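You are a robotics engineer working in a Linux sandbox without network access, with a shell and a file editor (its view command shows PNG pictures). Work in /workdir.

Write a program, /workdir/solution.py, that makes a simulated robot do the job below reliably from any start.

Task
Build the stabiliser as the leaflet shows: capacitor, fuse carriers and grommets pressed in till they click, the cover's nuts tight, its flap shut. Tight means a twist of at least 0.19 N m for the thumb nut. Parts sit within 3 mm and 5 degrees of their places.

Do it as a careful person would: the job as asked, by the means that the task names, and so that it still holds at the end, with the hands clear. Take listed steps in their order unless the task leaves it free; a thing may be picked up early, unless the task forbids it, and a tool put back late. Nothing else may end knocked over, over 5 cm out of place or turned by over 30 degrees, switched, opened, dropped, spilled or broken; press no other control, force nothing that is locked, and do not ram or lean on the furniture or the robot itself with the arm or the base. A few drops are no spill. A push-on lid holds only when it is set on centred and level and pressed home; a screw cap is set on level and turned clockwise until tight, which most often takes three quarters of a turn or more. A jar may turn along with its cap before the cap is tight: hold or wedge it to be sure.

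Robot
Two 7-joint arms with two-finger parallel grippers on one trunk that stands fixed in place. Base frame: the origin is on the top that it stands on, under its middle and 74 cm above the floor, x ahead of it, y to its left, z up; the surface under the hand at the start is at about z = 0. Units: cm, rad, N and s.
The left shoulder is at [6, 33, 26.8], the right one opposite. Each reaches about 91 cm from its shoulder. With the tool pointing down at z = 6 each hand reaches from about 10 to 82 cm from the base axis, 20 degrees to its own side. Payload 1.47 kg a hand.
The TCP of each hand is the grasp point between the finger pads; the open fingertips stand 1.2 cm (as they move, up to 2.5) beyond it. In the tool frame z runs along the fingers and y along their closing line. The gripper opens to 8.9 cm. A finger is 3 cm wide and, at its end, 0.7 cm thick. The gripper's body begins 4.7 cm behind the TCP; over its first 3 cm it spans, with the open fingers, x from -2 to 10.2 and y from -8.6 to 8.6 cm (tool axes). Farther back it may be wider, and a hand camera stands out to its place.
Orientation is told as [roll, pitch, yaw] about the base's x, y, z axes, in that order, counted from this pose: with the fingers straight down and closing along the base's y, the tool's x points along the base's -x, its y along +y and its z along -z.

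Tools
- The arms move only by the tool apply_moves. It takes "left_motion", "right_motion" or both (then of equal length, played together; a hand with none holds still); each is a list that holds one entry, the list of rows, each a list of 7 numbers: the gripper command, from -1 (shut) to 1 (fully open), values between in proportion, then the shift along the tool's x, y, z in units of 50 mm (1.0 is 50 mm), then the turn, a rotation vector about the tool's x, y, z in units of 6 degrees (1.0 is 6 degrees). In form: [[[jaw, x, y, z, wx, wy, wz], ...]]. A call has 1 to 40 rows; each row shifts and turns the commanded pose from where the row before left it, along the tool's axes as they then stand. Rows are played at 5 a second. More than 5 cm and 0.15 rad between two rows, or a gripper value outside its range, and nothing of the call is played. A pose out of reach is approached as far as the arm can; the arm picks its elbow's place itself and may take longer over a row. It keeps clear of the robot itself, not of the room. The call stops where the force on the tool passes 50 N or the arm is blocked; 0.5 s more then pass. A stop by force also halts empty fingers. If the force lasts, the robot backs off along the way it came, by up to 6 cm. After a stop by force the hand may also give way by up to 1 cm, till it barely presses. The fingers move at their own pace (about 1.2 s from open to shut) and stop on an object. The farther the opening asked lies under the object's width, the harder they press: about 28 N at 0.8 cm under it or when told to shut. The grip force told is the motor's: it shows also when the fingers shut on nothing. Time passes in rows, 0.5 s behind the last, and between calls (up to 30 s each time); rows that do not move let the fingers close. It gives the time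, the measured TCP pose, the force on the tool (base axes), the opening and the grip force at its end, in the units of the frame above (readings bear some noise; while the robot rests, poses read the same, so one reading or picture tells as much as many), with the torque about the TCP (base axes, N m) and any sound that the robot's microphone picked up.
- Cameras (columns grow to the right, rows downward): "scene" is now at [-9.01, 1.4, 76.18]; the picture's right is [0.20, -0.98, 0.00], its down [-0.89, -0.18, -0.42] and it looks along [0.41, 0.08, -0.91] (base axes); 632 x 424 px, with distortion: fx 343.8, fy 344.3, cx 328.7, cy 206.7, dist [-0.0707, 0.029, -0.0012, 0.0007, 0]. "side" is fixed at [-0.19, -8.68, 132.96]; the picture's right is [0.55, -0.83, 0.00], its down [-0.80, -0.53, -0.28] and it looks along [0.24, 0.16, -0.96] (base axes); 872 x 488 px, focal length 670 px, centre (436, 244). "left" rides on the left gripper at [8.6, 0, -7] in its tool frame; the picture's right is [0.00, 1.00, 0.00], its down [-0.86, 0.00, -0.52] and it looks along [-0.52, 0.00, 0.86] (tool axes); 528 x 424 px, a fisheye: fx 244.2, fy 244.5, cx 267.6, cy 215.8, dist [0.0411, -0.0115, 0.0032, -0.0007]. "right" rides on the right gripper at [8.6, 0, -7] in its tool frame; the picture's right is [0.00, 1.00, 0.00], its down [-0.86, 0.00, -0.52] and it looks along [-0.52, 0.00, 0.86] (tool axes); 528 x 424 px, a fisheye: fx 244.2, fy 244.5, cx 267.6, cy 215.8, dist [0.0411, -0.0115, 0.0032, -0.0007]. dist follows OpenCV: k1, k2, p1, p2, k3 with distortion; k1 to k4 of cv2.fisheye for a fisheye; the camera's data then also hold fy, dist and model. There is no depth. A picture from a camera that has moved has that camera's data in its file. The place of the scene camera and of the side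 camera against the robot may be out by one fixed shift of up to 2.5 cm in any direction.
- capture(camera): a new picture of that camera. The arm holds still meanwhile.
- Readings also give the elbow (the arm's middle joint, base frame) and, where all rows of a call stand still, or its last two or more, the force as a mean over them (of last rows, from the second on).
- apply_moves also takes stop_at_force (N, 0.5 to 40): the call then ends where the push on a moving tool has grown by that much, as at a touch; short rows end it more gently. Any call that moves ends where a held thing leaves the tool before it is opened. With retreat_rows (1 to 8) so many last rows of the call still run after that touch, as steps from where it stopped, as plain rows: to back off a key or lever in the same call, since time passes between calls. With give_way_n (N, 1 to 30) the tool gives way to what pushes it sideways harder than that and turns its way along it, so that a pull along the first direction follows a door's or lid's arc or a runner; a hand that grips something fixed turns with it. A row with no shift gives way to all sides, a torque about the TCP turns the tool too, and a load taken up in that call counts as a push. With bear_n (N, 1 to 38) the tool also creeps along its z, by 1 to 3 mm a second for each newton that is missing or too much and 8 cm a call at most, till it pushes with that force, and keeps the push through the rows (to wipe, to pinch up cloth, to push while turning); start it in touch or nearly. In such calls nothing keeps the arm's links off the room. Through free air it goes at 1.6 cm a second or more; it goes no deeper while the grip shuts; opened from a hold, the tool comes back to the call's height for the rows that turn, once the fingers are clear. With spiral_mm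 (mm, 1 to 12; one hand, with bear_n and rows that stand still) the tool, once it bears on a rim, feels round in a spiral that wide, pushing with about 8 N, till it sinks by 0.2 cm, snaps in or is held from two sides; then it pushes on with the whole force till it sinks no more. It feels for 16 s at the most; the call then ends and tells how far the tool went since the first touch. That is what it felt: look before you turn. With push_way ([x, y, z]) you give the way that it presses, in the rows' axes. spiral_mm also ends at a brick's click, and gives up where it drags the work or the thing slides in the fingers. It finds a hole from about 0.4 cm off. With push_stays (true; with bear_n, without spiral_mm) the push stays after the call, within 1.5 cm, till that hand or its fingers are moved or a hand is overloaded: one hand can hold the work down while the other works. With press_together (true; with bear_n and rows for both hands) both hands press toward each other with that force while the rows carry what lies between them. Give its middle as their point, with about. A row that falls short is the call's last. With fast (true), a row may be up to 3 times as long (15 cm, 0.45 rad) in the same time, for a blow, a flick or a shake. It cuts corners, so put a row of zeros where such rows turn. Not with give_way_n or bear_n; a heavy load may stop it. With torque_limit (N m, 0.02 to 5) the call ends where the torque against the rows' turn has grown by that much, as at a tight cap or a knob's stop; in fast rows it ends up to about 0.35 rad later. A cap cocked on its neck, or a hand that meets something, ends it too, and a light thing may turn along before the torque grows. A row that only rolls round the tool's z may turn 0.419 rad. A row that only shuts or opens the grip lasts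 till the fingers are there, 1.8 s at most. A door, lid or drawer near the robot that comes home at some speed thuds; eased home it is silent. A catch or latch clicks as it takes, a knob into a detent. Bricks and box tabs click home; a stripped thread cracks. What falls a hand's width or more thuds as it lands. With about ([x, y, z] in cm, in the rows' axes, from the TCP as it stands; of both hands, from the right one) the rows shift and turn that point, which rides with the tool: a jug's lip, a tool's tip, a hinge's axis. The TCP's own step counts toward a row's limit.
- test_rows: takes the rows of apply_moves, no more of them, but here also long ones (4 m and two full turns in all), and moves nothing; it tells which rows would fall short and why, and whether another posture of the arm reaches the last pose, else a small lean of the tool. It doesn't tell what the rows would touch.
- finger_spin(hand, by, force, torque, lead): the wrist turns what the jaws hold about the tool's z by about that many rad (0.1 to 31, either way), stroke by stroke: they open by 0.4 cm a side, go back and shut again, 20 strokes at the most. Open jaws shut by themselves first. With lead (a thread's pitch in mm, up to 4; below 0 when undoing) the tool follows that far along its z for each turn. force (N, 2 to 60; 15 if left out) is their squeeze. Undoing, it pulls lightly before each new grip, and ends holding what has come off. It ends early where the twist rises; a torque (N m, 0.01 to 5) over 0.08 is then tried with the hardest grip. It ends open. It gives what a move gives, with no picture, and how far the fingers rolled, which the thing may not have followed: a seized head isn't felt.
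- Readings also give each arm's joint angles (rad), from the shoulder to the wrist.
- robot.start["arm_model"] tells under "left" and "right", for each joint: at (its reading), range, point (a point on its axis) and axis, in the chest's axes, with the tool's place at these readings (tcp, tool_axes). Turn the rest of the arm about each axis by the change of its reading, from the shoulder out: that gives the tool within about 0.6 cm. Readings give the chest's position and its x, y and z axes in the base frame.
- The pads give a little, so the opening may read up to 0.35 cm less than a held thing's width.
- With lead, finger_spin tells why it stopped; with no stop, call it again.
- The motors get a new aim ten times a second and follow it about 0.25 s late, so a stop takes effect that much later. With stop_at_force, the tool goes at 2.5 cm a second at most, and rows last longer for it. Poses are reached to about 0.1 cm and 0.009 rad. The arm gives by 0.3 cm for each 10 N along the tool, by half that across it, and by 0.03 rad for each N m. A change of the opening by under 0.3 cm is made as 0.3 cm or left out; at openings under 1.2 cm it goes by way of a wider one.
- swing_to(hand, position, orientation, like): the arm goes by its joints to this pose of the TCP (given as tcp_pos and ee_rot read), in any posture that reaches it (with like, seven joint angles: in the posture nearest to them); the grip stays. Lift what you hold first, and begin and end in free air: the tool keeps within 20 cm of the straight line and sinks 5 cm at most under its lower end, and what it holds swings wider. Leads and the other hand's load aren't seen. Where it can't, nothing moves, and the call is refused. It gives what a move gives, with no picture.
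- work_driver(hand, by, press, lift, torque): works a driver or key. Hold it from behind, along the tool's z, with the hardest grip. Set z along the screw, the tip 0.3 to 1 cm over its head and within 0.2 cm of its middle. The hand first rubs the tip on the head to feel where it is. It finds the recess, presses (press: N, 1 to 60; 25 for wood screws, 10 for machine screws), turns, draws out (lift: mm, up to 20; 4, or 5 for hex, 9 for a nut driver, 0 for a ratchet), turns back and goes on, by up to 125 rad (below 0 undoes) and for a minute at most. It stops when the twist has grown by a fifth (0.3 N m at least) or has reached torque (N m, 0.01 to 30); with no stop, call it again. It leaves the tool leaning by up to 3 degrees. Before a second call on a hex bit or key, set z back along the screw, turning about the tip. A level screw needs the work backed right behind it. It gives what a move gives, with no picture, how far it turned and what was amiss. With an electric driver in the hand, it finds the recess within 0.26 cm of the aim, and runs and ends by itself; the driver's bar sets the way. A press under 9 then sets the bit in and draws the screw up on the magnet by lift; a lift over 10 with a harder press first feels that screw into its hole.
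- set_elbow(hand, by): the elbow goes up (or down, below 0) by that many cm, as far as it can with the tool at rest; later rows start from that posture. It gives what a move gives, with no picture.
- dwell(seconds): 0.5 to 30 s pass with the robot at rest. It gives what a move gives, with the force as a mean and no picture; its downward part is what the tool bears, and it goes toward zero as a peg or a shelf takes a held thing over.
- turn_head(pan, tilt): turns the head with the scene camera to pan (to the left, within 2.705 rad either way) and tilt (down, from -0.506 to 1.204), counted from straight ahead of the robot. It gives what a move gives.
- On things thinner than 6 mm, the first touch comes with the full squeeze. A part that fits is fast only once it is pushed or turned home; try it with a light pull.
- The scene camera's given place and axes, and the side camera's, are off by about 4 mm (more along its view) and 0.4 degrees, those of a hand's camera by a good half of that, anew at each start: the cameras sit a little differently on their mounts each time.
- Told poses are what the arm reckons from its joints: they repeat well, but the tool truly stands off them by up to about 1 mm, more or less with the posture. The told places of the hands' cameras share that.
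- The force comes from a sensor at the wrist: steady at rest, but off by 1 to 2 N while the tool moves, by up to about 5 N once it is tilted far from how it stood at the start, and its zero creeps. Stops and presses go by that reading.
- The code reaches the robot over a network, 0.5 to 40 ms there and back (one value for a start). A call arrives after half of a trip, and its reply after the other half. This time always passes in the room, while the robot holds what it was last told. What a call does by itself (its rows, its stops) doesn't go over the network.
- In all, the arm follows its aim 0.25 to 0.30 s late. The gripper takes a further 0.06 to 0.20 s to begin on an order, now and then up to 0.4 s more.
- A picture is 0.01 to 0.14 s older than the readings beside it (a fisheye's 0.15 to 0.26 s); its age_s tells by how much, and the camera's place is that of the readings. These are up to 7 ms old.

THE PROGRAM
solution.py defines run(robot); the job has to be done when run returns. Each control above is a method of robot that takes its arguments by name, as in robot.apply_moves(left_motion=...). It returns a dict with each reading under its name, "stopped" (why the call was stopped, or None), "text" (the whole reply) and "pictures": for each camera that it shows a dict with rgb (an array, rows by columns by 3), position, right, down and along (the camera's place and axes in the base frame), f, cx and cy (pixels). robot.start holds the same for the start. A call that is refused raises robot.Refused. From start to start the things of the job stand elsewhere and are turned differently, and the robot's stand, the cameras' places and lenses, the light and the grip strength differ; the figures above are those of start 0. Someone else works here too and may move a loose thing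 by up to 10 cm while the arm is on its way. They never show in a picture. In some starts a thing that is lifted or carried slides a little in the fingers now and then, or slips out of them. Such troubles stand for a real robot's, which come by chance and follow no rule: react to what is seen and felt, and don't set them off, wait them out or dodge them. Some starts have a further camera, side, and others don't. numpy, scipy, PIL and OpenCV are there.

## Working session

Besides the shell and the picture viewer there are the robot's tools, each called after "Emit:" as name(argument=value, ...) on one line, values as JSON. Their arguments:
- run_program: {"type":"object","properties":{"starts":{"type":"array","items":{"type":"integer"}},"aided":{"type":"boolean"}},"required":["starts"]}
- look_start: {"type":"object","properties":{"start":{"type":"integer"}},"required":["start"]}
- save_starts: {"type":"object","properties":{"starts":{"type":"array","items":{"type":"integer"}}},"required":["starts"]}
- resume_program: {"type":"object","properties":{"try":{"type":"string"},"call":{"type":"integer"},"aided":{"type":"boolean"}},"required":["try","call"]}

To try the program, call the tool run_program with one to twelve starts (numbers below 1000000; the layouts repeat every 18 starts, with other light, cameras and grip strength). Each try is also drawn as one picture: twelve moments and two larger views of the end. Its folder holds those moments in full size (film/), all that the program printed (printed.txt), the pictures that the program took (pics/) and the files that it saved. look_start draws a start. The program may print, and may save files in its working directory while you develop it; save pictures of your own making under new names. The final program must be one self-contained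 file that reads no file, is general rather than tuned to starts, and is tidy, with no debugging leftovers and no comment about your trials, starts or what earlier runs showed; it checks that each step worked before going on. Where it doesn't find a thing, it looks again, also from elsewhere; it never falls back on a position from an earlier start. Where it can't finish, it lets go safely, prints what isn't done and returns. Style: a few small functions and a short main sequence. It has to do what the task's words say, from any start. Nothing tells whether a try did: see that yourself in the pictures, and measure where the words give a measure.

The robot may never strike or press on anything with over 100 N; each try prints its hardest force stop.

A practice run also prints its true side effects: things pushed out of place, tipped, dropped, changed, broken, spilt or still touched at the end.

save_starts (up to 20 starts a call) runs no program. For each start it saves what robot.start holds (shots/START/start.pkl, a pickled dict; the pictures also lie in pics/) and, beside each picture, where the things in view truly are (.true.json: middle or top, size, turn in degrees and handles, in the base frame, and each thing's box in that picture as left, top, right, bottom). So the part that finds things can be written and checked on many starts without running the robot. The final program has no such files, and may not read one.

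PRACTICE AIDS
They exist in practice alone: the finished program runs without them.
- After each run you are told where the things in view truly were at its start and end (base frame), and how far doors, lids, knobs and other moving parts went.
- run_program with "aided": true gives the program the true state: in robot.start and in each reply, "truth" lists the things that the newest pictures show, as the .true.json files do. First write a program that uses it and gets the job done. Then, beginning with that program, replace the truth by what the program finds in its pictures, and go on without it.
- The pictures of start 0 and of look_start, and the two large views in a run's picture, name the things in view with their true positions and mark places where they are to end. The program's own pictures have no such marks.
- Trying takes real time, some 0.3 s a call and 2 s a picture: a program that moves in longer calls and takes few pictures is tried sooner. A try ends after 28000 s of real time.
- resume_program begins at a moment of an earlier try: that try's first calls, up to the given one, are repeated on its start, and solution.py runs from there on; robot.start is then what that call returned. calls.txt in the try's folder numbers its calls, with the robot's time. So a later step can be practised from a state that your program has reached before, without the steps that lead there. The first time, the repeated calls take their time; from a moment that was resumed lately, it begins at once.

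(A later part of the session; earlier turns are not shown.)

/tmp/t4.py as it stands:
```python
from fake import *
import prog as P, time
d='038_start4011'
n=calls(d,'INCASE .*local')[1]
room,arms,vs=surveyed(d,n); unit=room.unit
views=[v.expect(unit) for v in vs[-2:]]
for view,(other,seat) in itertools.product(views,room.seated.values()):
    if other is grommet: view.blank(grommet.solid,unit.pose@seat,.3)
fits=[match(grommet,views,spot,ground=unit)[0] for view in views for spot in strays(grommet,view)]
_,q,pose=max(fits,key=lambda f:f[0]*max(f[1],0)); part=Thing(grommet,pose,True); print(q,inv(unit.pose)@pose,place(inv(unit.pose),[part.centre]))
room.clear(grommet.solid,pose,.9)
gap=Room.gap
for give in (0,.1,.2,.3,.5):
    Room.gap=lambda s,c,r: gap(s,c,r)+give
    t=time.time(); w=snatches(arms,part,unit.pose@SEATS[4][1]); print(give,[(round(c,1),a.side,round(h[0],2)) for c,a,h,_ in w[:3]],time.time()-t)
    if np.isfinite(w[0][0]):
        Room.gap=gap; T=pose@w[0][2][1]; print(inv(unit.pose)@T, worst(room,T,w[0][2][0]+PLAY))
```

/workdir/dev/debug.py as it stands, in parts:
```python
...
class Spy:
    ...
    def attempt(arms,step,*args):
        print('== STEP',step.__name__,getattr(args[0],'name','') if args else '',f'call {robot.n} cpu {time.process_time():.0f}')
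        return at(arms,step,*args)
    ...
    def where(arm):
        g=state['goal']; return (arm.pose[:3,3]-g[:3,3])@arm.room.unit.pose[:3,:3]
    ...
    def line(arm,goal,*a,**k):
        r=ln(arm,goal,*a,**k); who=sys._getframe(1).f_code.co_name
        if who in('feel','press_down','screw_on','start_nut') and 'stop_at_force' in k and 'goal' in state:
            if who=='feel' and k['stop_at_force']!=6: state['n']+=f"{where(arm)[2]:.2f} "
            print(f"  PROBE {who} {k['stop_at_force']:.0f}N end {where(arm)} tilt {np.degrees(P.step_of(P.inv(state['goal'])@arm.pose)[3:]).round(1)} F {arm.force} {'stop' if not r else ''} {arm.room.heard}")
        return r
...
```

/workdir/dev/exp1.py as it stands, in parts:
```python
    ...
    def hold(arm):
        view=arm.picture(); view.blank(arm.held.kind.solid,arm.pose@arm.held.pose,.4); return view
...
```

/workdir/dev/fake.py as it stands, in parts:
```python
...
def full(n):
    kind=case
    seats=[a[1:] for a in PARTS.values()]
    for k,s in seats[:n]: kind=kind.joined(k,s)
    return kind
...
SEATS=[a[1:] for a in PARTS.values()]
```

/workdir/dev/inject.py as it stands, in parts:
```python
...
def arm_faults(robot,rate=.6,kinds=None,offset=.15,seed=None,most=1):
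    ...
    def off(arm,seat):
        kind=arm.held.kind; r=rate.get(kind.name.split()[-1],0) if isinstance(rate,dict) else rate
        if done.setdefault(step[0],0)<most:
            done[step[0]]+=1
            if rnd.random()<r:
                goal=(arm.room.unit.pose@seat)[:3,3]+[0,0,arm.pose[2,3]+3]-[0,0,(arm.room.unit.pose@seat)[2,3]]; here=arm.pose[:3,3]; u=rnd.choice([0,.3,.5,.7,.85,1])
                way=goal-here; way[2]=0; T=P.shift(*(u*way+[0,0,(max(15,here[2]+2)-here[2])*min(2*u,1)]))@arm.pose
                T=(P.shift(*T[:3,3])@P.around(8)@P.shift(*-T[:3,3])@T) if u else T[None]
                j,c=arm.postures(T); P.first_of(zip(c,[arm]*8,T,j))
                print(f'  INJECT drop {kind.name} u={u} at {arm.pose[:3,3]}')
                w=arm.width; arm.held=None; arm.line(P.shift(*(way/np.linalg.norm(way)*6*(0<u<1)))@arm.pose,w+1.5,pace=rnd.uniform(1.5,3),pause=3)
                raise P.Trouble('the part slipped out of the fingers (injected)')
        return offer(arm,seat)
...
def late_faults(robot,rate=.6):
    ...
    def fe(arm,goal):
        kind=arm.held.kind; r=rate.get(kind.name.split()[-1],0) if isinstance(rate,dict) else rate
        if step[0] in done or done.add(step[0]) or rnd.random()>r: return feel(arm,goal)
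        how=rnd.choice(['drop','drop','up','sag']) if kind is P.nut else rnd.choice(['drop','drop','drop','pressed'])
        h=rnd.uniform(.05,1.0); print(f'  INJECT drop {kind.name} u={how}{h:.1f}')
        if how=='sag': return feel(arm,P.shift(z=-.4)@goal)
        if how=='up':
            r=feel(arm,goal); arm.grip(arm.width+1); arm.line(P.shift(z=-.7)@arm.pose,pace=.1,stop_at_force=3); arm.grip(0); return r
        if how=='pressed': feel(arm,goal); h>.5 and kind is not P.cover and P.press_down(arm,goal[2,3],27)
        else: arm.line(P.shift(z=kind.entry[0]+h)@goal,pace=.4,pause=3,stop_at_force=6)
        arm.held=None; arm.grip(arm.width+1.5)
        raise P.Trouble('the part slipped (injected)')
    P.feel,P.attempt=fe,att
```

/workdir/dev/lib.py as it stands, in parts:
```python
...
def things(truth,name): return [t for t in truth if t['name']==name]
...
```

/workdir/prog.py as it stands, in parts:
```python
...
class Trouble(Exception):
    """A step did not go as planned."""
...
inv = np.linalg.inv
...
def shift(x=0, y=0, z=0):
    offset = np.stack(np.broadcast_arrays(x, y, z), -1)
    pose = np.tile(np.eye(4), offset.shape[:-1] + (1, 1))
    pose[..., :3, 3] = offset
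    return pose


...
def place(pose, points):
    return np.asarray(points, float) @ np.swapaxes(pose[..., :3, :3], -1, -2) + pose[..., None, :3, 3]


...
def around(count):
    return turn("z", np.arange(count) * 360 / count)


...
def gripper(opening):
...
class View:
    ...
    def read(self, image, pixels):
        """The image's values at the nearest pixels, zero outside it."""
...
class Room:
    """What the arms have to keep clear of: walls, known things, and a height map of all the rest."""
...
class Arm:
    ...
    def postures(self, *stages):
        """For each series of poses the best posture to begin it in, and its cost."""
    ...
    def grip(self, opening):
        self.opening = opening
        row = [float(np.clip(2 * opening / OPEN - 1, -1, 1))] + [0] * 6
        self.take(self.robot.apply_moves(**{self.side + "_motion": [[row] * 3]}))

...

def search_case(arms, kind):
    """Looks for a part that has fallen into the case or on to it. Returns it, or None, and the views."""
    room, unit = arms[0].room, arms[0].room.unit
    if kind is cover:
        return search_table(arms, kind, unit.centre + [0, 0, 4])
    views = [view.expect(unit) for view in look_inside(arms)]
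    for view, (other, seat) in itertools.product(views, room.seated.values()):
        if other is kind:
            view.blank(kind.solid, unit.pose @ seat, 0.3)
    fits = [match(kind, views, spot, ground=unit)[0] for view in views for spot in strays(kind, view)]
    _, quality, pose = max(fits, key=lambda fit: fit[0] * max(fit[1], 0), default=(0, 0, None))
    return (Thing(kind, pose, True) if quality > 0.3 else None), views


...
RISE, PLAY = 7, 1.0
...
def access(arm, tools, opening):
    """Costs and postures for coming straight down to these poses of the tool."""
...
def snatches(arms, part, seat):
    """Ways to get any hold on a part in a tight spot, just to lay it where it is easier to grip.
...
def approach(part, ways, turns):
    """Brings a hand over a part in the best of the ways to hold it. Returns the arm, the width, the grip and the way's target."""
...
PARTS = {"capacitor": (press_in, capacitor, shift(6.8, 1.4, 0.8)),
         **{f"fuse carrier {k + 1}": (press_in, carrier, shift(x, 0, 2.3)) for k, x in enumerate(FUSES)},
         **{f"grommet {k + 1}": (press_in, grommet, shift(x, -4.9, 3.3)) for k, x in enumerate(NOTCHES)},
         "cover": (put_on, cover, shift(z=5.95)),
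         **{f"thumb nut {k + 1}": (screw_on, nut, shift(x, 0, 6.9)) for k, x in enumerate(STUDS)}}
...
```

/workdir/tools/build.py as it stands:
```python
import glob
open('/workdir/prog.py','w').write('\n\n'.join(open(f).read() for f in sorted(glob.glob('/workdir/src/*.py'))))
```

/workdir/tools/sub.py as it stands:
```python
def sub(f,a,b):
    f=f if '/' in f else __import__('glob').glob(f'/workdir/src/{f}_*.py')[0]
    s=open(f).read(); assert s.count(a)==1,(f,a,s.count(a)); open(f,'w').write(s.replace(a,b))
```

```bash
cd /workdir; PYTHONPATH=tools python - <<'E'
from sub import sub
sub('h', '''    """Costs and postures for coming straight down to these poses of the tool."""
    cost, joints = np.full(len(tools), np.inf), np.zeros((len(tools), 7))
    balls, gaps = gripper(opening).balls(), np.where((tools[:, 2, 2] < -0.45) & (abs(tools[:, 2, 1]) < 0.3), 3.0, -1)
    for z in (0, 1.5, 4):
        gaps[gaps > 0] = np.minimum(gaps[gaps > 0], arm.room.gap(place(shift(z=z) @ tools[gaps > 0], balls[:, :3]), balls[:, 3]))
    free = gaps > 0
    if free.any():
        joints[free], cost[free] = arm.postures(shift(z=RISE) @ tools[free], tools[free])
    return cost + 3 * np.maximum(0.6 - gaps, 0) + 2 * (1 + tools[:, 2, 2]), joints
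''','''    """Costs and postures for coming straight down to these poses of the tool. After setbacks the fingers may graze things."""
    cost, joints = np.full(len(tools), np.inf), np.zeros((len(tools), 7))
    balls, gaps = gripper(opening).balls(), np.full(len(tools), 3.0)
    free = (tools[:, 2, 2] < -0.45) & (abs(tools[:, 2, 1]) < 0.3)
    for z in (0, 1.5, 4):
        gaps[free] = np.minimum(gaps[free], arm.room.gap(place(shift(z=z) @ tools[free], balls[:, :3]), balls[:, 3]))
        free &= gaps > -0.08 * max(arm.room.setbacks - 1, 0)
    if free.any():
        joints[free], cost[free] = arm.postures(shift(z=RISE) @ tools[free], tools[free])
    return cost + np.interp(gaps, [-1, 0, 0.6], [14, 1.8, 0]) + 2 * (1 + tools[:, 2, 2]), joints
''')
E
python tools/build.py
cat >> dev/inject.py <<'E'

def case_faults(robot,rate=.45,upto=5):
    """lets parts fall from where they are shown to the camera over the case; ends after the pressed parts"""
    import prog as P
    start=int(os.getcwd().split('start')[-1]); rnd=np.random.default_rng(start); done=set(); hold,attempt=P.check_hold,P.attempt; step=[0]
    for name in list(P.PARTS)[upto:]: del P.PARTS[name]
    P.shut_flap=lambda arms:None
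    def att(*a): step[0]+=1; return attempt(*a)
    def ch(arm):
        kind=arm.held.kind
        if step[0] in done or done.add(step[0]) or rnd.random()>rate: return hold(arm)
        d=np.r_[rnd.uniform(-2.5,2.5,2),0]; arm.line(P.shift(*d)@arm.pose); print(f'  INJECT drop {kind.name} u={P.place(P.inv(arm.room.unit.pose)@arm.pose@arm.held.pose,[kind.solid.centre])[0].round(1)}'.replace(' ','_').replace('__INJECT_drop_','  INJECT drop ').replace('_u=',' u='))
        arm.held=None; arm.grip(arm.width+1.5)
        raise P.Trouble('the part slipped (injected)')
    P.check_hold,P.attempt=ch,att
E
cat > tools/case_solution.py <<'E'
import sys; sys.path[:0]=['/workdir','/workdir/dev']
import debug, inject
def run(robot): debug.run(robot, before=lambda r: inject.case_faults(r, .5))
E
cp tools/case_solution.py solution.py; cat tools/lg; cat > /tmp/t5.py <<'E'
exec(open('/tmp/t4.py').read().split('gap=Room.gap')[0])
for room.setbacks in (0,2,3,5,10):
    t=time.time(); w=snatches(arms,part,unit.pose@SEATS[4][1]); print(room.setbacks,[(round(c,1),a.side,round(h[0],2)) for c,a,h,_ in w[:3]],time.time()-t)
E
tools/py /tmp/t5.py
```

```text
#!/bin/bash
# short log of runs: tools/lg 020
for d in /workdir/runs/$1*; do echo "#### ${d##*/}"; grep -E "^==|TROUBLE|OFFER|INJECT drop|SITS|CAUGHT|SNATCH|INCASE|PUSHHOME|MOVECASE|leant|REFUSED|Error|^Stopped" $d/log.txt | sed -E 's/  TROUBLE (Trouble )?/!/; s/  OFFER/o/; s/  INJECT drop .* (u=\S+).*/DROP \1/; s/.*SNATCH (\S+).*/snatch \1/; s/.*INCASE .*local (\[[^]]*\]).*/incase \1/; s/.*PUSHHOME/push/; s/.*SITS/sits/; s/.*CAUGHT/caught/; s/.*MOVECASE.*/MOVE/; s/.*INCASE nothing/incase none/; s/.*injected.*//; s/== STEP /\n/; s/ cpu.*//; s/^#[0-9]+ swing_to REFUSED (.{25}).*/REF \1/; s/NoWay the arm finds no free way.*/nw/; s/ < \[.(\w+).*/<\1/;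 s/^#([0-9]+) .*leant(.{60}).*/LEANT \1 \2/' | uniq -c | sed -E 's/^ *1 //; s/^ *([0-9]+) (.*)/\2 x\1/' | tr '\n' ';' | sed -E 's/;;+/\n/g; s/^;//' | cut -c1-${2:-600}; echo; done
0.6917079476749196 [[-0.32 -0.03 -0.95  3.13]
 [-0.94  0.16  0.32 -3.31]
 [ 0.14  0.99 -0.08  1.83]
 [ 0.    0.    0.    1.  ]] [[ 2.   -2.93  1.73]]
0 [(np.float64(inf), 'left', np.float64(2.94)), (np.float64(inf), 'right', np.float64(2.94)), (np.float64(inf), 'left', np.float64(3.16))] 6.047452449798584
2 [(np.float64(inf), 'left', np.float64(2.94)), (np.float64(inf), 'right', np.float64(2.94)), (np.float64(inf), 'left', np.float64(3.16))] 5.969674110412598
3 [(np.float64(8.4), 'left', np.float64(2.56)), (np.float64(8.6), 'left', np.float64(2.56)), (np.float64(8.6), 'right', np.float64(2.56))] 6.115061521530151
5 [(np.float64(8.4), 'left', np.float64(2.56)), (np.float64(8.6), 'left', np.float64(2.56)), (np.float64(8.6), 'right', np.float64(2.56))] 7.010566711425781
10 [(np.float64(8.4), 'left', np.float64(2.56)), (np.float64(8.6), 'left', np.float64(2.56)), (np.float64(8.6), 'right', np.float64(2.56))] 15.264194250106812
```

```bash
cd /workdir; PYTHONPATH=tools python - <<'E'
from sub import sub
sub('h','''def access(arm, tools, opening):
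    """Costs and postures for coming straight down to these poses of the tool. After setbacks the fingers may graze things."""''','''def access(arm, tools, opening, graze=0):
    """Costs and postures for coming straight down to these poses of the tool, which may graze things by so much."""''')
sub('h','''gaps > -0.08 * max(arm.room.setbacks - 1, 0)''','''gaps > -graze''')
sub('h','''def snatches(arms, part, seat):''','''def snatches(arms, part, seat, graze):''')
sub('h','''access(arm, tools, width + PLAY)[0] + np.where(bites''','''access(arm, tools, width + PLAY, graze)[0] + np.where(bites''')
sub('h','''def approach(part, ways, turns):''','''def approach(part, ways, turns, graze=0):''')
sub('h','''access(arm, part.pose @ grips, width + PLAY)''','''access(arm, part.pose @ grips, width + PLAY, graze)''')
sub('h','''        exact = False
        arm, width, grip, target = approach(part, snatches(arms, part, seat), around(1))''','''        exact, graze = False, 0.08 * room.setbacks
        arm, width, grip, target = approach(part, snatches(arms, part, seat, graze), around(1), graze)''')
E
python tools/build.py; sed -i 's/snatches(arms,part,unit.pose@SEATS\[4\]\[1\])/snatches(arms,part,unit.pose@SEATS[4][1],.08*room.setbacks)/' /tmp/t5.py; tools/py /tmp/t5.py | tail -5; cat solution.py
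```

```text
0 [(np.float64(inf), 'left', np.float64(2.94)), (np.float64(inf), 'right', np.float64(2.94)), (np.float64(inf), 'left', np.float64(3.16))] 5.555780649185181
2 [(np.float64(8.4), 'left', np.float64(2.56)), (np.float64(8.6), 'left', np.float64(2.56)), (np.float64(8.6), 'right', np.float64(2.56))] 5.876518249511719
3 [(np.float64(8.4), 'left', np.float64(2.56)), (np.float64(8.6), 'left', np.float64(2.56)), (np.float64(8.6), 'right', np.float64(2.56))] 6.161187410354614
5 [(np.float64(8.4), 'left', np.float64(2.56)), (np.float64(8.6), 'left', np.float64(2.56)), (np.float64(8.6), 'right', np.float64(2.56))] 7.242725610733032
10 [(np.float64(8.4), 'left', np.float64(2.56)), (np.float64(8.6), 'left', np.float64(2.56)), (np.float64(8.6), 'right', np.float64(2.56))] 16.993932962417603
import sys; sys.path[:0]=['/workdir','/workdir/dev']
import debug, inject
def run(robot): debug.run(robot, before=lambda r: inject.case_faults(r, .5))
```

Emit:
run_program(starts=[4016,4017,4018,4019,4020,4021,4022,4023,4024], aided=true)

```text
start 4016: the program ran to its end; ended at 878 s after 487 calls; force stops 0; side effects: none; picture: runs/039_start4016/film.png
truly, at the start (base frame, cm): stabiliser case middle [23.5, -5.2, 4.1], turned 144.0 degrees; painted cover middle [45.6, -45.4, 2.1], turned -158.0 degrees; capacitor middle [28.6, 10.7, 2.3], turned -139.0 degrees; fuse carrier middle [41.0, 21.1, 2.4], turned -78.0 degrees; fuse carrier middle [22.2, 23.8, 1.0], turned 136.0 degrees; cable grommet middle [39.6, 32.4, 1.2], turned 33.0 degrees; cable grommet middle [41.4, -6.3, 1.2], turned 157.0 degrees; thumb nut middle [40.4, -16.0, 0.7], turned 9.0 degrees; thumb nut middle [50.1, -19.3, 0.7], turned 38.0 degrees; leaflet middle [61.2,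 13.5, 13.3], turned -94.0 degrees; stripper plate middle [35.6, 40.0, 0.5], turned -90.0 degrees; punch holder middle [45.1, 45.0, 2.8], turned -90.0 degrees; die plate middle [26.6, 40.0, 0.7], turned -90.0 degrees; fuse flap middle [48.7, -39.8, 4.4], turned to 114.1 degrees (shut 0.0, open 110.0)
truly, at the end (base frame, cm): stabiliser case middle [23.5, -5.2, 4.1], turned 144.0 degrees; painted cover middle [45.6, -45.4, 2.1], turned -158.0 degrees; capacitor middle [17.2, -2.3, 3.1], turned -173.0 degrees; fuse carrier middle [28.4, -8.9, 4.1], turned -36.0 degrees; fuse carrier middle [25.2, -6.4, 4.2], turned 144.0 degrees; cable grommet middle [21.5, 2.3, 4.5], turned -36.0 degrees; cable grommet middle [25.2, -0.5, 4.5], turned 144.0 degrees; thumb nut middle [40.4, -16.0, 0.7], turned 9.0 degrees; thumb nut middle [50.1, -19.3, 0.7], turned 38.0 degrees
truly, parts that move: fuse flap turns from 0 (shut) to 110 (open) degrees: 114.1 at the start, 114.1 to 114.1 on the way, 114.1 at the end

start 4017: the program ran to its end; ended at 2923 s after 1555 calls; force stops 0; side effects: none; picture: runs/039_start4017/film.png
truly, at the start (base frame, cm): stabiliser case middle [20.9, 13.0, 4.1], turned -89.0 degrees; painted cover middle [27.8, -34.6, 2.1], turned 144.0 degrees; capacitor middle [32.8, 8.0, 2.3], turned -139.0 degrees; fuse carrier middle [8.6, 21.7, 1.0], turned 160.0 degrees; fuse carrier middle [8.6, 8.8, 1.0], turned -47.0 degrees; cable grommet middle [34.7, 41.5, 1.2], turned 119.0 degrees; cable grommet middle [30.7, 18.1, 1.2], turned 54.0 degrees; thumb nut middle [30.1, -8.6, 0.7], turned -153.0 degrees; thumb nut middle [36.1, -17.1, 0.7], turned 41.0 degrees; leaflet middle [53.4, 16.9, 13.3], turned -89.0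 degrees; punch holder middle [35.1, 55.0, 2.8], turned -90.0 degrees; stripper plate middle [25.6, 50.0, 0.5], turned -90.0 degrees; die plate middle [16.6, 50.0, 0.7], turned -90.0 degrees; leaflet middle [52.5, 70.0, 13.3], turned -90.0 degrees; fuse flap middle [34.2, -34.3, 4.4], turned to 114.1 degrees (shut 0.0, open 110.0)
truly, at the end (base frame, cm): stabiliser case middle [39.1, 1.2, 4.1], turned -73.0 degrees; painted cover middle [27.8, -34.6, 2.1], turned 144.0 degrees; capacitor middle [42.5, -4.9, 3.1], turned -73.0 degrees; fuse carrier middle [38.6, 3.2, 4.1], turned 107.0 degrees; fuse carrier middle [38.2, -6.1, 2.6], turned -159.0 degrees; cable grommet middle [34.7, 41.5, 1.2], turned 119.0 degrees; cable grommet middle [30.7, 18.1, 1.2], turned 54.0 degrees; thumb nut middle [30.3, -8.5, 0.7], turned -152.0 degrees; thumb nut middle [36.1, -17.1, 0.7], turned 41.0 degrees
truly, parts that move: fuse flap turns from 0 (shut) to 110 (open) degrees: 114.1 at the start, 114.1 to 114.1 on the way, 114.1 at the end

start 4018: the program ran to its end; ended at 1146 s after 597 calls; force stops 0; side effects: none; picture: runs/039_start4018/film.png
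truly, at the start (base frame, cm): stabiliser case middle [32.3, 5.6, 4.1], turned 3.0 degrees; painted cover middle [45.4, -29.9, 2.1], turned 52.0 degrees; capacitor middle [27.9, 33.4, 2.3], turned -177.0 degrees; fuse carrier middle [42.4, -4.1, 1.0], turned -78.0 degrees; fuse carrier middle [34.3, 31.8, 1.0], turned 0.0 degrees; cable grommet middle [44.7, 34.9, 1.2], turned -104.0 degrees; cable grommet middle [20.9, 27.7, 1.2], turned 51.0 degrees; thumb nut middle [37.4, -13.9, 0.7], turned 108.0 degrees; thumb nut middle [43.8, -15.3, 0.7], turned 62.0 degrees; punch holder middle [45.1, 55.0, 2.8], turned -90.0 degrees; stripper plate middle [35.6, 50.0, 0.5], turned -90.0 degrees; leaflet middle [64.4, 18.9, 13.3], turned -91.0 degrees; die plate middle [26.6, 50.0, 0.7], turned -90.0 degrees; leaflet middle [62.5, 70.0, 13.3], turned -90.0 degrees; fuse flap middle [45.5, -36.3, 4.4], turned to 114.1 degrees (shut 0.0, open 110.0)
truly, at the end (base frame, cm): stabiliser case middle [32.3, 5.6, 4.1], turned 3.0 degrees; painted cover middle [45.4, -29.9, 2.1], turned 52.0 degrees; capacitor middle [39.8, 7.8, 3.6], turned 124.0 degrees; fuse carrier middle [42.4, -4.1, 1.0], turned -78.0 degrees; fuse carrier middle [34.3, 31.8, 1.0], turned 0.0 degrees; cable grommet middle [44.7, 34.9, 1.2], turned -104.0 degrees; cable grommet middle [20.9, 27.7, 1.2], turned 51.0 degrees; thumb nut middle [37.4, -13.9, 0.7], turned 108.0 degrees; thumb nut middle [43.8, -15.3, 0.7], turned 62.0 degrees
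truly, parts that move: fuse flap turns from 0 (shut) to 110 (open) degrees: 114.1 at the start, 114.1 to 114.1 on the way, 114.1 at the end

start 4019: the program ran to its end; ended at 645 s after 341 calls; force stops 0; side effects: none; picture: runs/039_start4019/film.png
truly, at the start (base frame, cm): stabiliser case middle [6.5, 14.9, 4.1], turned -164.0 degrees; painted cover middle [38.4, -33.3, 2.8], turned -171.0 degrees; capacitor middle [36.4, -13.3, 2.3], turned -68.0 degrees; fuse carrier middle [35.9, -0.8, 1.0], turned -105.0 degrees; fuse carrier middle [24.3, 18.8, 1.0], turned 4.0 degrees; cable grommet middle [33.4, -3.9, 1.2], turned -4.0 degrees; cable grommet middle [44.5, -1.9, 1.2], turned -75.0 degrees; thumb nut middle [21.5, -45.7, 0.7], turned 156.0 degrees; fuse flap middle [41.8, -28.7, 5.9], turned to 105.7 degrees (shut 0.0, open 110.0); leaflet middle [59.7, 6.5, 13.3], turned -94.0 degrees; punch holder middle [40.1, 40.0, 2.8], turned -90.0 degrees; stripper plate middle [30.6, 35.0, 0.5], turned -90.0 degrees; die plate middle [21.6, 35.0, 0.7], turned -90.0 degrees
truly, at the end (base frame, cm): stabiliser case middle [18.2, 7.0, 4.1], turned 150.0 degrees; painted cover middle [38.4, -33.3, 2.8], turned -171.0 degrees; capacitor middle [11.6, 9.2, 3.1], turned -165.0 degrees; fuse carrier middle [23.4, 3.9, 4.1], turned 150.0 degrees; fuse carrier middle [20.0, 6.0, 4.1], turned 150.0 degrees; cable grommet middle [19.4, 11.9, 4.5], turned -30.0 degrees; cable grommet middle [15.4, 14.2, 4.5], turned 151.0 degrees; thumb nut middle [21.5, -45.7, 0.7], turned 156.0 degrees; fuse flap middle [41.8, -28.7, 5.9], turned to 105.7 degrees (shut 0.0, open 110.0)
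truly, parts that move: fuse flap turns from 0 (shut) to 110 (open) degrees: 105.7 at the start, 105.7 to 105.7 on the way, 105.7 at the end

start 4020: the program ran to its end; ended at 1246 s after 593 calls; force stops 0; side effects: none; picture: runs/039_start4020/film.png
truly, at the start (base frame, cm): stabiliser case middle [16.6, -16.2, 4.1], turned 10.0 degrees; painted cover middle [18.0, -49.0, 2.4], turned -114.0 degrees; capacitor middle [37.4, -17.7, 2.3], turned -82.0 degrees; fuse carrier middle [15.3, -2.4, 1.0], turned -120.0 degrees; fuse carrier middle [28.3, 8.7, 1.0], turned 122.0 degrees; cable grommet middle [25.6, 5.7, 1.2], turned 6.0 degrees; cable grommet middle [48.7, -5.8, 1.2], turned 10.0 degrees; thumb nut middle [26.4, -60.3, 0.7], turned 99.0 degrees; thumb nut middle [57.4, -46.1, 0.7], turned -76.0 degrees; leaflet middle [63.4, -15.2, 13.3], turned -96.0 degrees; fuse flap middle [16.3, -42.8, 4.6], turned to 112.8 degrees (shut 0.0, open 110.0); punch holder middle [45.1, 25.0, 2.8], turned -90.0 degrees; stripper plate middle [35.6, 20.0, 0.5], turned -90.0 degrees; die plate middle [26.6, 20.0, 0.7], turned -90.0 degrees
truly, at the end (base frame, cm): stabiliser case middle [24.6, -16.1, 4.1], turned -59.0 degrees; painted cover middle [18.0, -49.0, 2.4], turned -114.0 degrees; capacitor middle [25.9, -24.4, 2.2], turned -142.0 degrees; fuse carrier middle [15.3, -2.4, 1.0], turned -120.0 degrees; fuse carrier middle [28.3, 8.7, 1.0], turned 122.0 degrees; cable grommet middle [25.6, 5.7, 1.2], turned 6.0 degrees; cable grommet middle [48.7, -5.8, 1.2], turned 10.0 degrees; thumb nut middle [26.4, -60.3, 0.7], turned 99.0 degrees; thumb nut middle [57.4, -46.1, 0.7], turned -76.0 degrees
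truly, parts that move: fuse flap turns from 0 (shut) to 110 (open) degrees: 112.8 at the start, 112.8 to 112.8 on the way, 112.8 at the end

start 4021: the program ran to its end; ended at 1583 s after 873 calls; force stops 0; side effects: none; picture: runs/039_start4021/film.png
truly, at the start (base frame, cm): stabiliser case middle [31.2, 0.4, 4.1], turned -102.0 degrees; painted cover middle [47.3, -33.6, 2.1], turned 92.0 degrees; capacitor middle [16.4, 11.5, 2.3], turned -85.0 degrees; fuse carrier middle [24.7, 29.6, 1.0], turned -75.0 degrees; fuse carrier middle [28.0, 14.5, 1.0], turned -129.0 degrees; cable grommet middle [34.8, 27.1, 1.2], turned -28.0 degrees; cable grommet middle [17.0, 21.5, 1.2], turned -102.0 degrees; thumb nut middle [44.3, -9.8, 0.7], turned 75.0 degrees; thumb nut middle [47.2, -15.3, 0.7], turned 37.0 degrees; leaflet middle [63.2, 7.4, 13.3], turned -86.0 degrees; fuse flap middle [51.5, -38.4, 4.4], turned to 114.1 degrees (shut 0.0, open 110.0); stripper plate middle [35.6, 45.0, 0.5], turned -90.0 degrees; die plate middle [26.6, 45.0, 0.7], turned -90.0 degrees; punch holder middle [45.1, 50.0, 2.8], turned -90.0 degrees
truly, at the end (base frame, cm): stabiliser case middle [27.2, 4.5, 4.1], turned -102.0 degrees; painted cover middle [47.3, -33.6, 2.1], turned 92.0 degrees; capacitor middle [27.1, -2.4, 3.1], turned 138.0 degrees; fuse carrier middle [24.3, -2.6, 2.6], turned 170.0 degrees; fuse carrier middle [27.7, 6.6, 4.1], turned -102.0 degrees; cable grommet middle [34.8, 27.1, 1.2], turned -28.0 degrees; cable grommet middle [17.0, 21.5, 1.2], turned -102.0 degrees; thumb nut middle [44.3, -9.8, 0.7], turned 75.0 degrees; thumb nut middle [47.2, -15.3, 0.7], turned 37.0 degrees
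truly, parts that move: fuse flap turns from 0 (shut) to 110 (open) degrees: 114.1 at the start, 114.1 to 114.1 on the way, 114.1 at the end

start 4022: the program ran to its end; ended at 1835 s after 983 calls; force stops 0; side effects: none; picture: runs/039_start4022/film.png
truly, at the start (base frame, cm): stabiliser case middle [24.3, 1.1, 4.1], turned -10.0 degrees; painted cover middle [54.9, -40.2, 2.1], turned 47.0 degrees; capacitor middle [13.5, -11.7, 2.3], turned -85.0 degrees; fuse carrier middle [36.3, 14.0, 1.0], turned 9.0 degrees; fuse carrier middle [34.7, -13.2, 1.0], turned 13.0 degrees; cable grommet middle [29.0, 14.9, 1.2], turned 129.0 degrees; cable grommet middle [43.0, 30.3, 1.2], turned -134.0 degrees; thumb nut middle [43.4, -15.1, 0.7], turned 150.0 degrees; thumb nut middle [58.0, -33.2, 0.7], turned -171.0 degrees; leaflet middle [60.5, 10.9, 13.3], turned -92.0 degrees; fuse flap middle [54.4, -46.6, 4.4], turned to 114.1 degrees (shut 0.0, open 110.0)
truly, at the end (base frame, cm): stabiliser case middle [32.2, 1.1, 4.1], turned -11.0 degrees; painted cover middle [54.9, -40.2, 2.1], turned 47.0 degrees; capacitor middle [39.1, 1.3, 3.1], turned -64.0 degrees; fuse carrier middle [33.3, -1.4, 3.1], turned 157.0 degrees; fuse carrier middle [30.1, 1.6, 4.1], turned 169.0 degrees; cable grommet middle [29.0, 14.9, 1.2], turned 129.0 degrees; cable grommet middle [43.0, 30.3, 1.2], turned -134.0 degrees; thumb nut middle [43.4, -15.1, 0.7], turned 150.0 degrees; thumb nut middle [58.0, -33.2, 0.7], turned -171.0 degrees
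truly, parts that move: fuse flap turns from 0 (shut) to 110 (open) degrees: 114.1 at the start, 114.1 to 114.1 on the way, 114.1 at the end

start 4023: the program ran to its end; ended at 1186 s after 617 calls; force stops 0; side effects: none; picture: runs/039_start4023/film.png
truly, at the start (base frame, cm): stabiliser case middle [24.0, -0.1, 4.1], turned -118.0 degrees; painted cover middle [46.9, -41.6, 2.1], turned -85.0 degrees; capacitor middle [21.1, 17.0, 2.3], turned -44.0 degrees; fuse carrier middle [34.8, 8.5, 1.8], turned 18.0 degrees; fuse carrier middle [36.8, 3.4, 1.0], turned -170.0 degrees; cable grommet middle [25.1, 24.0, 1.2], turned 86.0 degrees; cable grommet middle [46.7, -1.3, 1.2], turned 34.0 degrees; thumb nut middle [44.5, -40.2, 0.7], turned 142.0 degrees; thumb nut middle [39.5, -12.5, 0.7], turned -146.0 degrees; fuse flap middle [42.5, -36.9, 4.4], turned to 115.0 degrees (shut 0.0, open 110.0); leaflet middle [67.1, 4.8, 13.3], turned -93.0 degrees; stripper plate middle [35.6, 40.0, 0.5], turned -90.0 degrees; die plate middle [26.6, 40.0, 0.7], turned -90.0 degrees; punch holder middle [45.1, 45.0, 2.8], turned -90.0 degrees
truly, at the end (base frame, cm): stabiliser case middle [20.2, -4.1, 4.1], turned -118.0 degrees; painted cover middle [46.9, -41.6, 2.1], turned -85.0 degrees; capacitor middle [15.1, -8.1, 2.2], turned 131.0 degrees; fuse carrier middle [34.8, 8.5, 1.8], turned 18.0 degrees; fuse carrier middle [36.8, 3.4, 1.0], turned -170.0 degrees; cable grommet middle [25.1, 24.0, 1.2], turned 86.0 degrees; cable grommet middle [46.7, -1.3, 1.2], turned 34.0 degrees; thumb nut middle [44.5, -40.2, 0.7], turned 142.0 degrees; thumb nut middle [39.5, -12.5, 0.7], turned -146.0 degrees
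truly, parts that move: fuse flap turns from 0 (shut) to 110 (open) degrees: 115 at the start, 115 to 115 on the way, 115 at the end

start 4024: the program ran to its end; ended at 2709 s after 1414 calls; force stops 0; side effects: none; picture: runs/039_start4024/film.png
truly, at the start (base frame, cm): stabiliser case middle [22.4, -5.9, 4.1], turned 42.0 degrees; painted cover middle [25.6, -40.5, 3.1], turned -123.0 degrees; capacitor middle [24.0, 15.6, 2.3], turned -36.0 degrees; fuse carrier middle [47.8, -14.6, 1.0], turned 102.0 degrees; fuse carrier middle [44.2, -18.7, 1.0], turned -138.0 degrees; cable grommet middle [43.2, -11.9, 1.2], turned -1.0 degrees; cable grommet middle [37.6, 21.4, 1.2], turned 109.0 degrees; thumb nut middle [43.9, -28.0, 0.7], turned 108.0 degrees; thumb nut middle [38.0, -10.2, 0.7], turned 167.0 degrees; punch holder middle [45.1, 35.0, 2.8], turned -90.0 degrees; stripper plate middle [35.6, 30.0, 0.5], turned -90.0 degrees; die plate middle [26.6, 30.0, 0.7], turned -90.0 degrees; fuse flap middle [25.0, -33.9, 4.7], turned to 115.0 degrees (shut 0.0, open 110.0); leaflet middle [64.1, -11.7, 13.3], turned -88.0 degrees; leaflet middle [62.5, 50.0, 13.3], turned -90.0 degrees
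truly, at the end (base frame, cm): stabiliser case middle [20.8, -7.8, 4.1], turned 121.0 degrees; painted cover middle [25.6, -40.5, 3.1], turned -123.0 degrees; capacitor middle [16.1, -2.6, 3.1], turned -3.0 degrees; fuse carrier middle [24.0, -13.0, 4.1], turned -59.0 degrees; fuse carrier middle [21.8, -9.6, 4.1], turned -59.0 degrees; cable grommet middle [21.9, -0.1, 4.5], turned 121.0 degrees; cable grommet middle [24.2, -4.1, 4.5], turned 121.0 degrees; thumb nut middle [43.9, -28.0, 0.7], turned 108.0 degrees; thumb nut middle [38.1, -10.5, 0.7], turned 169.0 degrees
truly, parts that move: fuse flap turns from 0 (shut) to 110 (open) degrees: 115 at the start, 115 to 115 on the way, 115 at the end
```

```bash
cd /workdir; tools/lg 039 2200 | sed 's/!NoWay no arm can get there<first_of/NW/g; s/sits False;//g'
```

```text
#### 039_start4016
press_in capacitor call 4;DROP u=[_8.8__1.9_12._]
incase none;o 0.17 +
inspect  call 146
press_in fuse carrier call 152;REF it found no way there; no;o 0.59 +
press_in fuse carrier call 180;DROP u=[-5.8__0.4_13._]
incase [-6.73 -2.02  5.11];NW;snatch 3.3;o 0.59 +
inspect  call 307
press_in grommet call 313;o 1.91 +
press_in grommet call 341;DROP u=[10.__-6.__13.5]
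incase none;!the grommet has moved<pick;o 1.56 +
inspect  call 479
<lambda>  call 485;== END call 487 mem 336;

#### 039_start4017
press_in capacitor call 4;MOVE;DROP u=[_9.8__0.4_12._]
incase none;NW;snatch 5.3;o 1.40 b1.39 s0.15 +
inspect  call 244
press_in fuse carrier call 250;NW;snatch 6.5;DROP u=[_0.1__2.4_13._]
incase [ 4.89 -3.39  2.35];NW;snatch 6.7;!the part slipped<take;MOVE;!nw;REF it found no way there; no x8;!nw;REF it found no way there; no x8;!nw;REF it found no way there; no x8;!nw;REF it found no way there; no x8;!nw;NW;incase [ 6.71 -3.07  2.54];NW;snatch inf;NW;NW;snatch 4.8;NW;snatch 4.5;NW;snatch 4.5;NW;snatch 4.6;NW;snatch 5.4;NW;snatch 4.4;NW;snatch 4.6;!no grip suits the fuse carrier<fetch;incase [ 6.76 -3.05  2.56];NW;snatch 13.0;!the fingers met something<grasp;o 1.25 b1.24 s0.66 +
inspect  call 865
press_in fuse carrier call 871;incase [ 6.82 -3.08  2.55];NW;snatch inf;NW;incase [ 6.69 -3.08  2.53];NW;snatch inf;NW;MOVE;incase [ 6.74 -3.09  2.53];NW;snatch inf;NW;incase [ 6.78 -3.02  2.56];NW;snatch inf;NW;MOVE;incase [ 6.69 -3.04  2.56];NW;snatch 12.1;!the fingers met something<grasp;incase [ 6.82 -3.04  2.52];NW;snatch 14.8;!the fingers met something<grasp;incase [ 6.73 -3.08  2.54];NW;snatch 12.6;!the fingers met something<grasp;incase [ 6.66 -3.06  2.62];NW;snatch 12.3;!the fingers met something<grasp;incase [ 6.78 -3.06  2.54];NW;snatch 13.2;!the fingers met something<grasp;incase [ 6.76 -3.04  2.58];NW;snatch 13.3;!the fingers met something<grasp;incase [ 6.73 -3.06  2.55];NW;snatch 12.6;!the fingers met something<grasp;Stopped: the fingers met something. Not done: fuse carrier 2, grommet 1, grommet 2, flap.;== END call 1555 mem 363;

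#### 039_start4018
press_in capacitor call 4;DROP u=[_5.7__1.8_12.1]
REF it found no way there; no;incase [7.43 1.76 4.08];NW;snatch inf;NW;incase [7.38 1.73 3.92];NW;snatch inf;NW;incase [7.38 1.65 3.76];NW;snatch inf;NW;incase [7.33 1.67 3.98];NW;snatch inf;NW;incase [7.39 1.66 4.14];NW;snatch inf;NW;incase [7.3  1.67 3.76];NW;snatch inf;NW;incase [7.39 1.65 3.82];NW;snatch 11.9;!the fingers met something<grasp;incase [7.39 1.72 4.19];NW;snatch 11.2;!the fingers met something<grasp;incase [7.42 1.65 4.05];NW;snatch 11.2;!the fingers met something<grasp;incase [7.33 1.65 4.16];NW;snatch 15.8;!the fingers met something<grasp;Stopped: the fingers met something. Not done: capacitor, fuse carrier 1, fuse carrier 2, grommet 1, grommet 2, flap.;== END call 597 mem 312;

#### 039_start4019
press_in capacitor call 4;!nw x2;MOVE;o 1.37 b0.21 +
press_in fuse carrier call 134;o 0.74 +
press_in fuse carrier call 182;!the fingers met something<grasp;incase none;o 0.56 +
inspect  call 270
press_in grommet call 276;o 1.46 +
press_in grommet call 304;o 3.22 y0.99 +
<lambda>  call 339;== END call 341 mem 328;

#### 039_start4020
press_in capacitor call 4;MOVE;DROP u=[_4.2__4.4_12._]
incase [ 7.8  -2.92  2.68];NW;snatch inf;NW;incase [ 7.68 -2.99  2.49];NW;snatch inf;NW;incase [ 7.71 -2.94  2.33];NW;snatch inf;NW;incase [ 7.8  -3.01  2.3 ];NW;snatch inf;NW;incase [ 7.78 -3.01  2.25];NW;snatch inf;NW;incase [ 7.74 -2.92  2.21];NW;snatch inf;NW;incase [ 7.91 -2.95  2.57];NW;snatch inf;NW;incase [ 7.87 -2.96  2.49];NW;snatch inf;NW;incase [ 7.81 -2.98  2.25];NW;snatch inf;NW;incase [ 7.78 -2.98  2.3 ];NW;snatch inf;NW;Stopped: no arm can get there. Not done: capacitor, fuse carrier 1, fuse carrier 2, grommet 1, grommet 2, flap.;== END call 593 mem 319;

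#### 039_start4021
press_in capacitor call 4;!the part slipped<take;sits True;push
inspect  call 126
press_in fuse carrier call 132;DROP u=[-1.2__1.8_13._]
incase [ 7.33 -1.37  2.97];NW;snatch inf;NW;o 0.61 +
inspect  call 280
press_in fuse carrier call 286;!nw x2;incase [ 7.2  -1.51  2.93];NW;snatch inf;NW;incase [ 7.39 -1.45  2.97];NW;snatch inf;NW;incase [ 7.25 -1.56  2.94];NW;snatch inf;NW;incase [ 7.29 -1.43  2.94];NW;snatch inf;NW;MOVE;incase [ 7.48 -1.33  2.93];NW;snatch inf;NW;incase [ 7.54 -1.3   2.94];NW;snatch 12.1;!the fuse carrier has moved<pick;incase [ 7.54 -1.31  2.95];NW;snatch 12.7;!the fuse carrier has moved<pick;incase [ 7.47 -1.3   2.94];NW;snatch 12.2;!the fuse carrier has moved<pick;incase [ 7.38 -1.33  3.  ];NW;snatch 13.7;!the fuse carrier has moved<pick;incase [ 7.34 -1.33  3.09];NW;snatch 14.5;!the fuse carrier has moved<pick;incase [ 7.41 -1.26  3.03];NW;snatch 13.2;!the fuse carrier has moved<pick;Stopped: the fuse carrier has moved. Not done: fuse carrier 2, grommet 1, grommet 2, flap.;== END call 873 mem 352;

#### 039_start4022
press_in capacitor call 4;MOVE;!the part slipped<take;incase none;o 0.21 +
inspect  call 188
press_in fuse carrier call 194;!the part slipped<take;incase none;REF it found no way there; no;DROP u=[_0.8_-1.__13._]
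NW;snatch 3.1;REF it found no way there; no x6;o 0.96 b0.63 +
inspect  call 410
press_in fuse carrier call 416;incase [ 1.43 -2.39  3.11];NW;snatch inf;NW;incase [ 1.58 -1.98  3.13];NW;snatch 8.8;!the fingers met something<grasp;incase [ 1.62 -2.12  3.09];NW;snatch 6.8;!the fingers met something<grasp;incase [ 1.48 -2.01  3.08];NW;snatch 10.6;!the fingers met something<grasp;incase [ 1.58 -2.08  3.1 ];NW;snatch 6.2;!the fingers met something<grasp;incase [ 1.57 -2.1   3.09];NW;snatch 7.6;!the fingers met something<grasp;incase [ 1.54 -2.14  3.07];NW;snatch 7.0;!the fingers met something<grasp;incase [ 1.65 -1.83  3.18];NW;snatch 7.1;!the fingers met something<grasp;incase [ 1.59 -2.33  3.1 ];NW;snatch 5.1;!the fingers met something<grasp;incase [ 1.38 -2.25  3.08];NW;snatch 9.8;!the fingers met something<grasp;!nw x4;NW;snatch 12.9;!nw x10;NW;Stopped: no arm can get there. Not done: fuse carrier 2, grommet 1, grommet 2, flap.;== END call 983 mem 362;

#### 039_start4023
press_in capacitor call 4;DROP u=[_8.1__3.6_12._]
incase [ 6.18 -1.7   2.47];NW;snatch inf;NW;incase [ 6.27 -1.72  2.46];NW;snatch inf;NW;incase [ 6.32 -1.74  2.18];NW;snatch inf;NW;MOVE;incase [ 5.79 -2.7   2.23];NW;snatch inf;NW;incase [ 5.79 -2.64  2.18];NW;snatch inf;NW;incase [ 5.76 -2.63  2.18];NW;snatch inf;NW;incase [ 5.88 -2.71  2.29];NW;snatch inf;NW;incase [ 5.81 -2.63  2.4 ];NW;snatch inf;NW;incase [ 5.83 -2.65  2.19];NW;snatch inf;NW;incase [ 5.82 -2.66  2.39];NW;snatch inf;NW;Stopped: no arm can get there. Not done: capacitor, fuse carrier 1, fuse carrier 2, grommet 1, grommet 2, flap.;== END call 617 mem 342;

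#### 039_start4024
press_in capacitor call 4;MOVE;o 0.20 +
press_in fuse carrier call 133;DROP u=[_1.8__2.4_13._]
incase [3.57 2.27 5.87];NW;snatch 5.5;o 0.62 +;push
inspect  call 268
press_in fuse carrier call 274;DROP u=[-5.4__2.__13.1]
incase [-6.77 -1.12  4.45];NW;snatch 6.6;!the fingers met something<grasp;incase [-6.74 -1.12  4.3 ];NW;snatch 7.5;!the fingers met something<grasp;incase none;o 0.65 +
inspect  call 546
press_in grommet call 552;DROP u=[_4.3_-6.__13.5]
incase none;o 2.29 x0.09 +
inspect  call 641
press_in grommet call 647;NW;snatch 5.2;!the part slipped<take;incase none;!the part slipped<take;MOVE;NW;snatch inf;NW;incase none;NW;snatch inf;NW;NW;snatch 8.0;NW;snatch 4.1;NW;snatch 4.1;NW;snatch 4.0;NW;snatch 3.9;NW;snatch 4.0;NW;snatch 4.0;!no grip suits the grommet<fetch;incase none;NW;snatch 4.1;NW;snatch 2.3;NW;snatch 2.1;!the part slipped<take;MOVE;DROP u=[_5.6_-3.6_13.6]
incase [ 5.65 -3.59  2.08];NW;snatch 5.0;o 1.46 +
inspect  call 1406
<lambda>  call 1412;== END call 1414 mem 359;
```

```bash
cd /workdir
for f in runs/02[5-9]_*/log.txt runs/03[0-9]_*/log.txt; do awk -v f=${f:5:13} '/^== STEP/{step=$4 $5} /^#/{last=$1" "$2" "$5 $6 $7} /TROUBLE Trouble the part slipped </{n=1; s=step" "last} n&&/INCASE|SITS True|OFFER/{print f, s, substr($0,1,95); n=0}' $f; done | sed 's/search_case//; s/\[[0-9.]*s\]//'; ls -d runs/02[5-9]_*/log.txt runs/03[0-9]_*/log.txt | wc -l
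```

```text
029_start61/l fusecarrier #157 swing p=[20.24,7.57,16.25]     INCASE nothing
029_start61/l fusecarrier #301 swing p=[33.01,18.62,13.69]     INCASE nothing
029_start63/l fusecarrier #184 swing p=[37.74,3.03,10.13]     INCASE nothing
032_start1000 fusecarrier #293 apply p=[44.09,-26.14,9.83]     INCASE nothing
032_start1000 covercall #508 apply p=[25.36,-39.96,11.47]   OFFER 1.25 b0.01 +
032_start1015 fusecarrier #221 apply p=[17.69,5.94,8.9]   OFFER 1.16 b1.15 s0.62 +
032_start1015 covercall #422 swing p=[42.55,-16.15,15.47]   OFFER -0.00 +
032_start1015 thumbnut #526 swing p=[46.86,-1.84,15.41]     INCASE nothing
033_start2006 thumbnut #420 apply p=[43.36,-15.13,9.81]     INCASE nothing
033_start2006 thumbnut #505 swing p=[47.35,-6.16,26.27]     INCASE nothing
033_start2007 fusecarrier #172 swing p=[36.04,-2.49,11.05]     INCASE nothing
033_start2015 fusecarrier #121 swing p=[17.36,11.74,13.34]     INCASE nothing
036_start3000 capacitorcall #81 apply p=[33.04,-0.32,7.9]     INCASE nothing
036_start3003 fusecarrier #297 swing p=[29.92,22.9,9.82]     INCASE nothing
036_start3003 thumbnut #542 swing p=[34.53,8.04,19.48]     INCASE nothing
036_start3007 thumbnut #431 swing p=[20.14,12.65,12.12]   OFFER 1.94 b1.93 s1.73 s1.68 -
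036_start3008 fusecarrier #158 swing p=[24.68,19.44,12.99]     INCASE nothing
037_start4006 fusecarrier #251 swing p=[32.39,-21.46,11.8]     INCASE nothing
037_start4006 fusecarrier #335 swing p=[28.51,5.8,14.21]     INCASE [26.18 -7.16  4.95] local [-1.37 -0.01  4.95] truth [26.3, -7.0, 4.
037_start4006 thumbnut #1342 apply p=[37.93,-10.3,8.4]     INCASE nothing
038_start4011 capacitorcall #73 swing p=[35.39,9.16,12.27]     INCASE nothing
038_start4011 fusecarrier #517 swing p=[34.81,-3.05,10.23]   OFFER 1.18 b1.18 s0.64 +
038_start4011 grommetcall #628 swing p=[20.24,-4.01,19.25]     INCASE [21.31 -1.95  1.83] local [ 1.96 -2.8   1.83] truth [21.2, -2.0, 1.
038_start4013 grommetcall #198 swing p=[26.27,-10.23,14.87]     INCASE nothing
039_start4017 fusecarrier #348 apply p=[15.37,7.2,10.45]     INCASE [38.36 -6.05  2.54] local [ 6.71 -3.07  2.54] truth [38.4, -6.1, 2.
039_start4021 capacitorcall #78 apply p=[31.09,-6.49,8.17]   sits  SITS True
039_start4022 capacitorcall #117 apply p=[13.41,-11.6,11.37]     INCASE nothing
039_start4022 fusecarrier #208 apply p=[34.6,-13.13,8.24]     INCASE nothing
039_start4024 grommetcall #701 apply p=[29.03,16.08,9.35]     INCASE nothing
039_start4024 grommetcall #762 swing p=[32.94,-2.13,15.32]     INCASE nothing
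039_start4024 grommetcall #1205 apply p=[29.58,15.48,9.92]     INCASE [20.95 -0.99  2.08] local [ 5.65 -3.59  2.08] truth [21.0, -1.0, 2.
97
```

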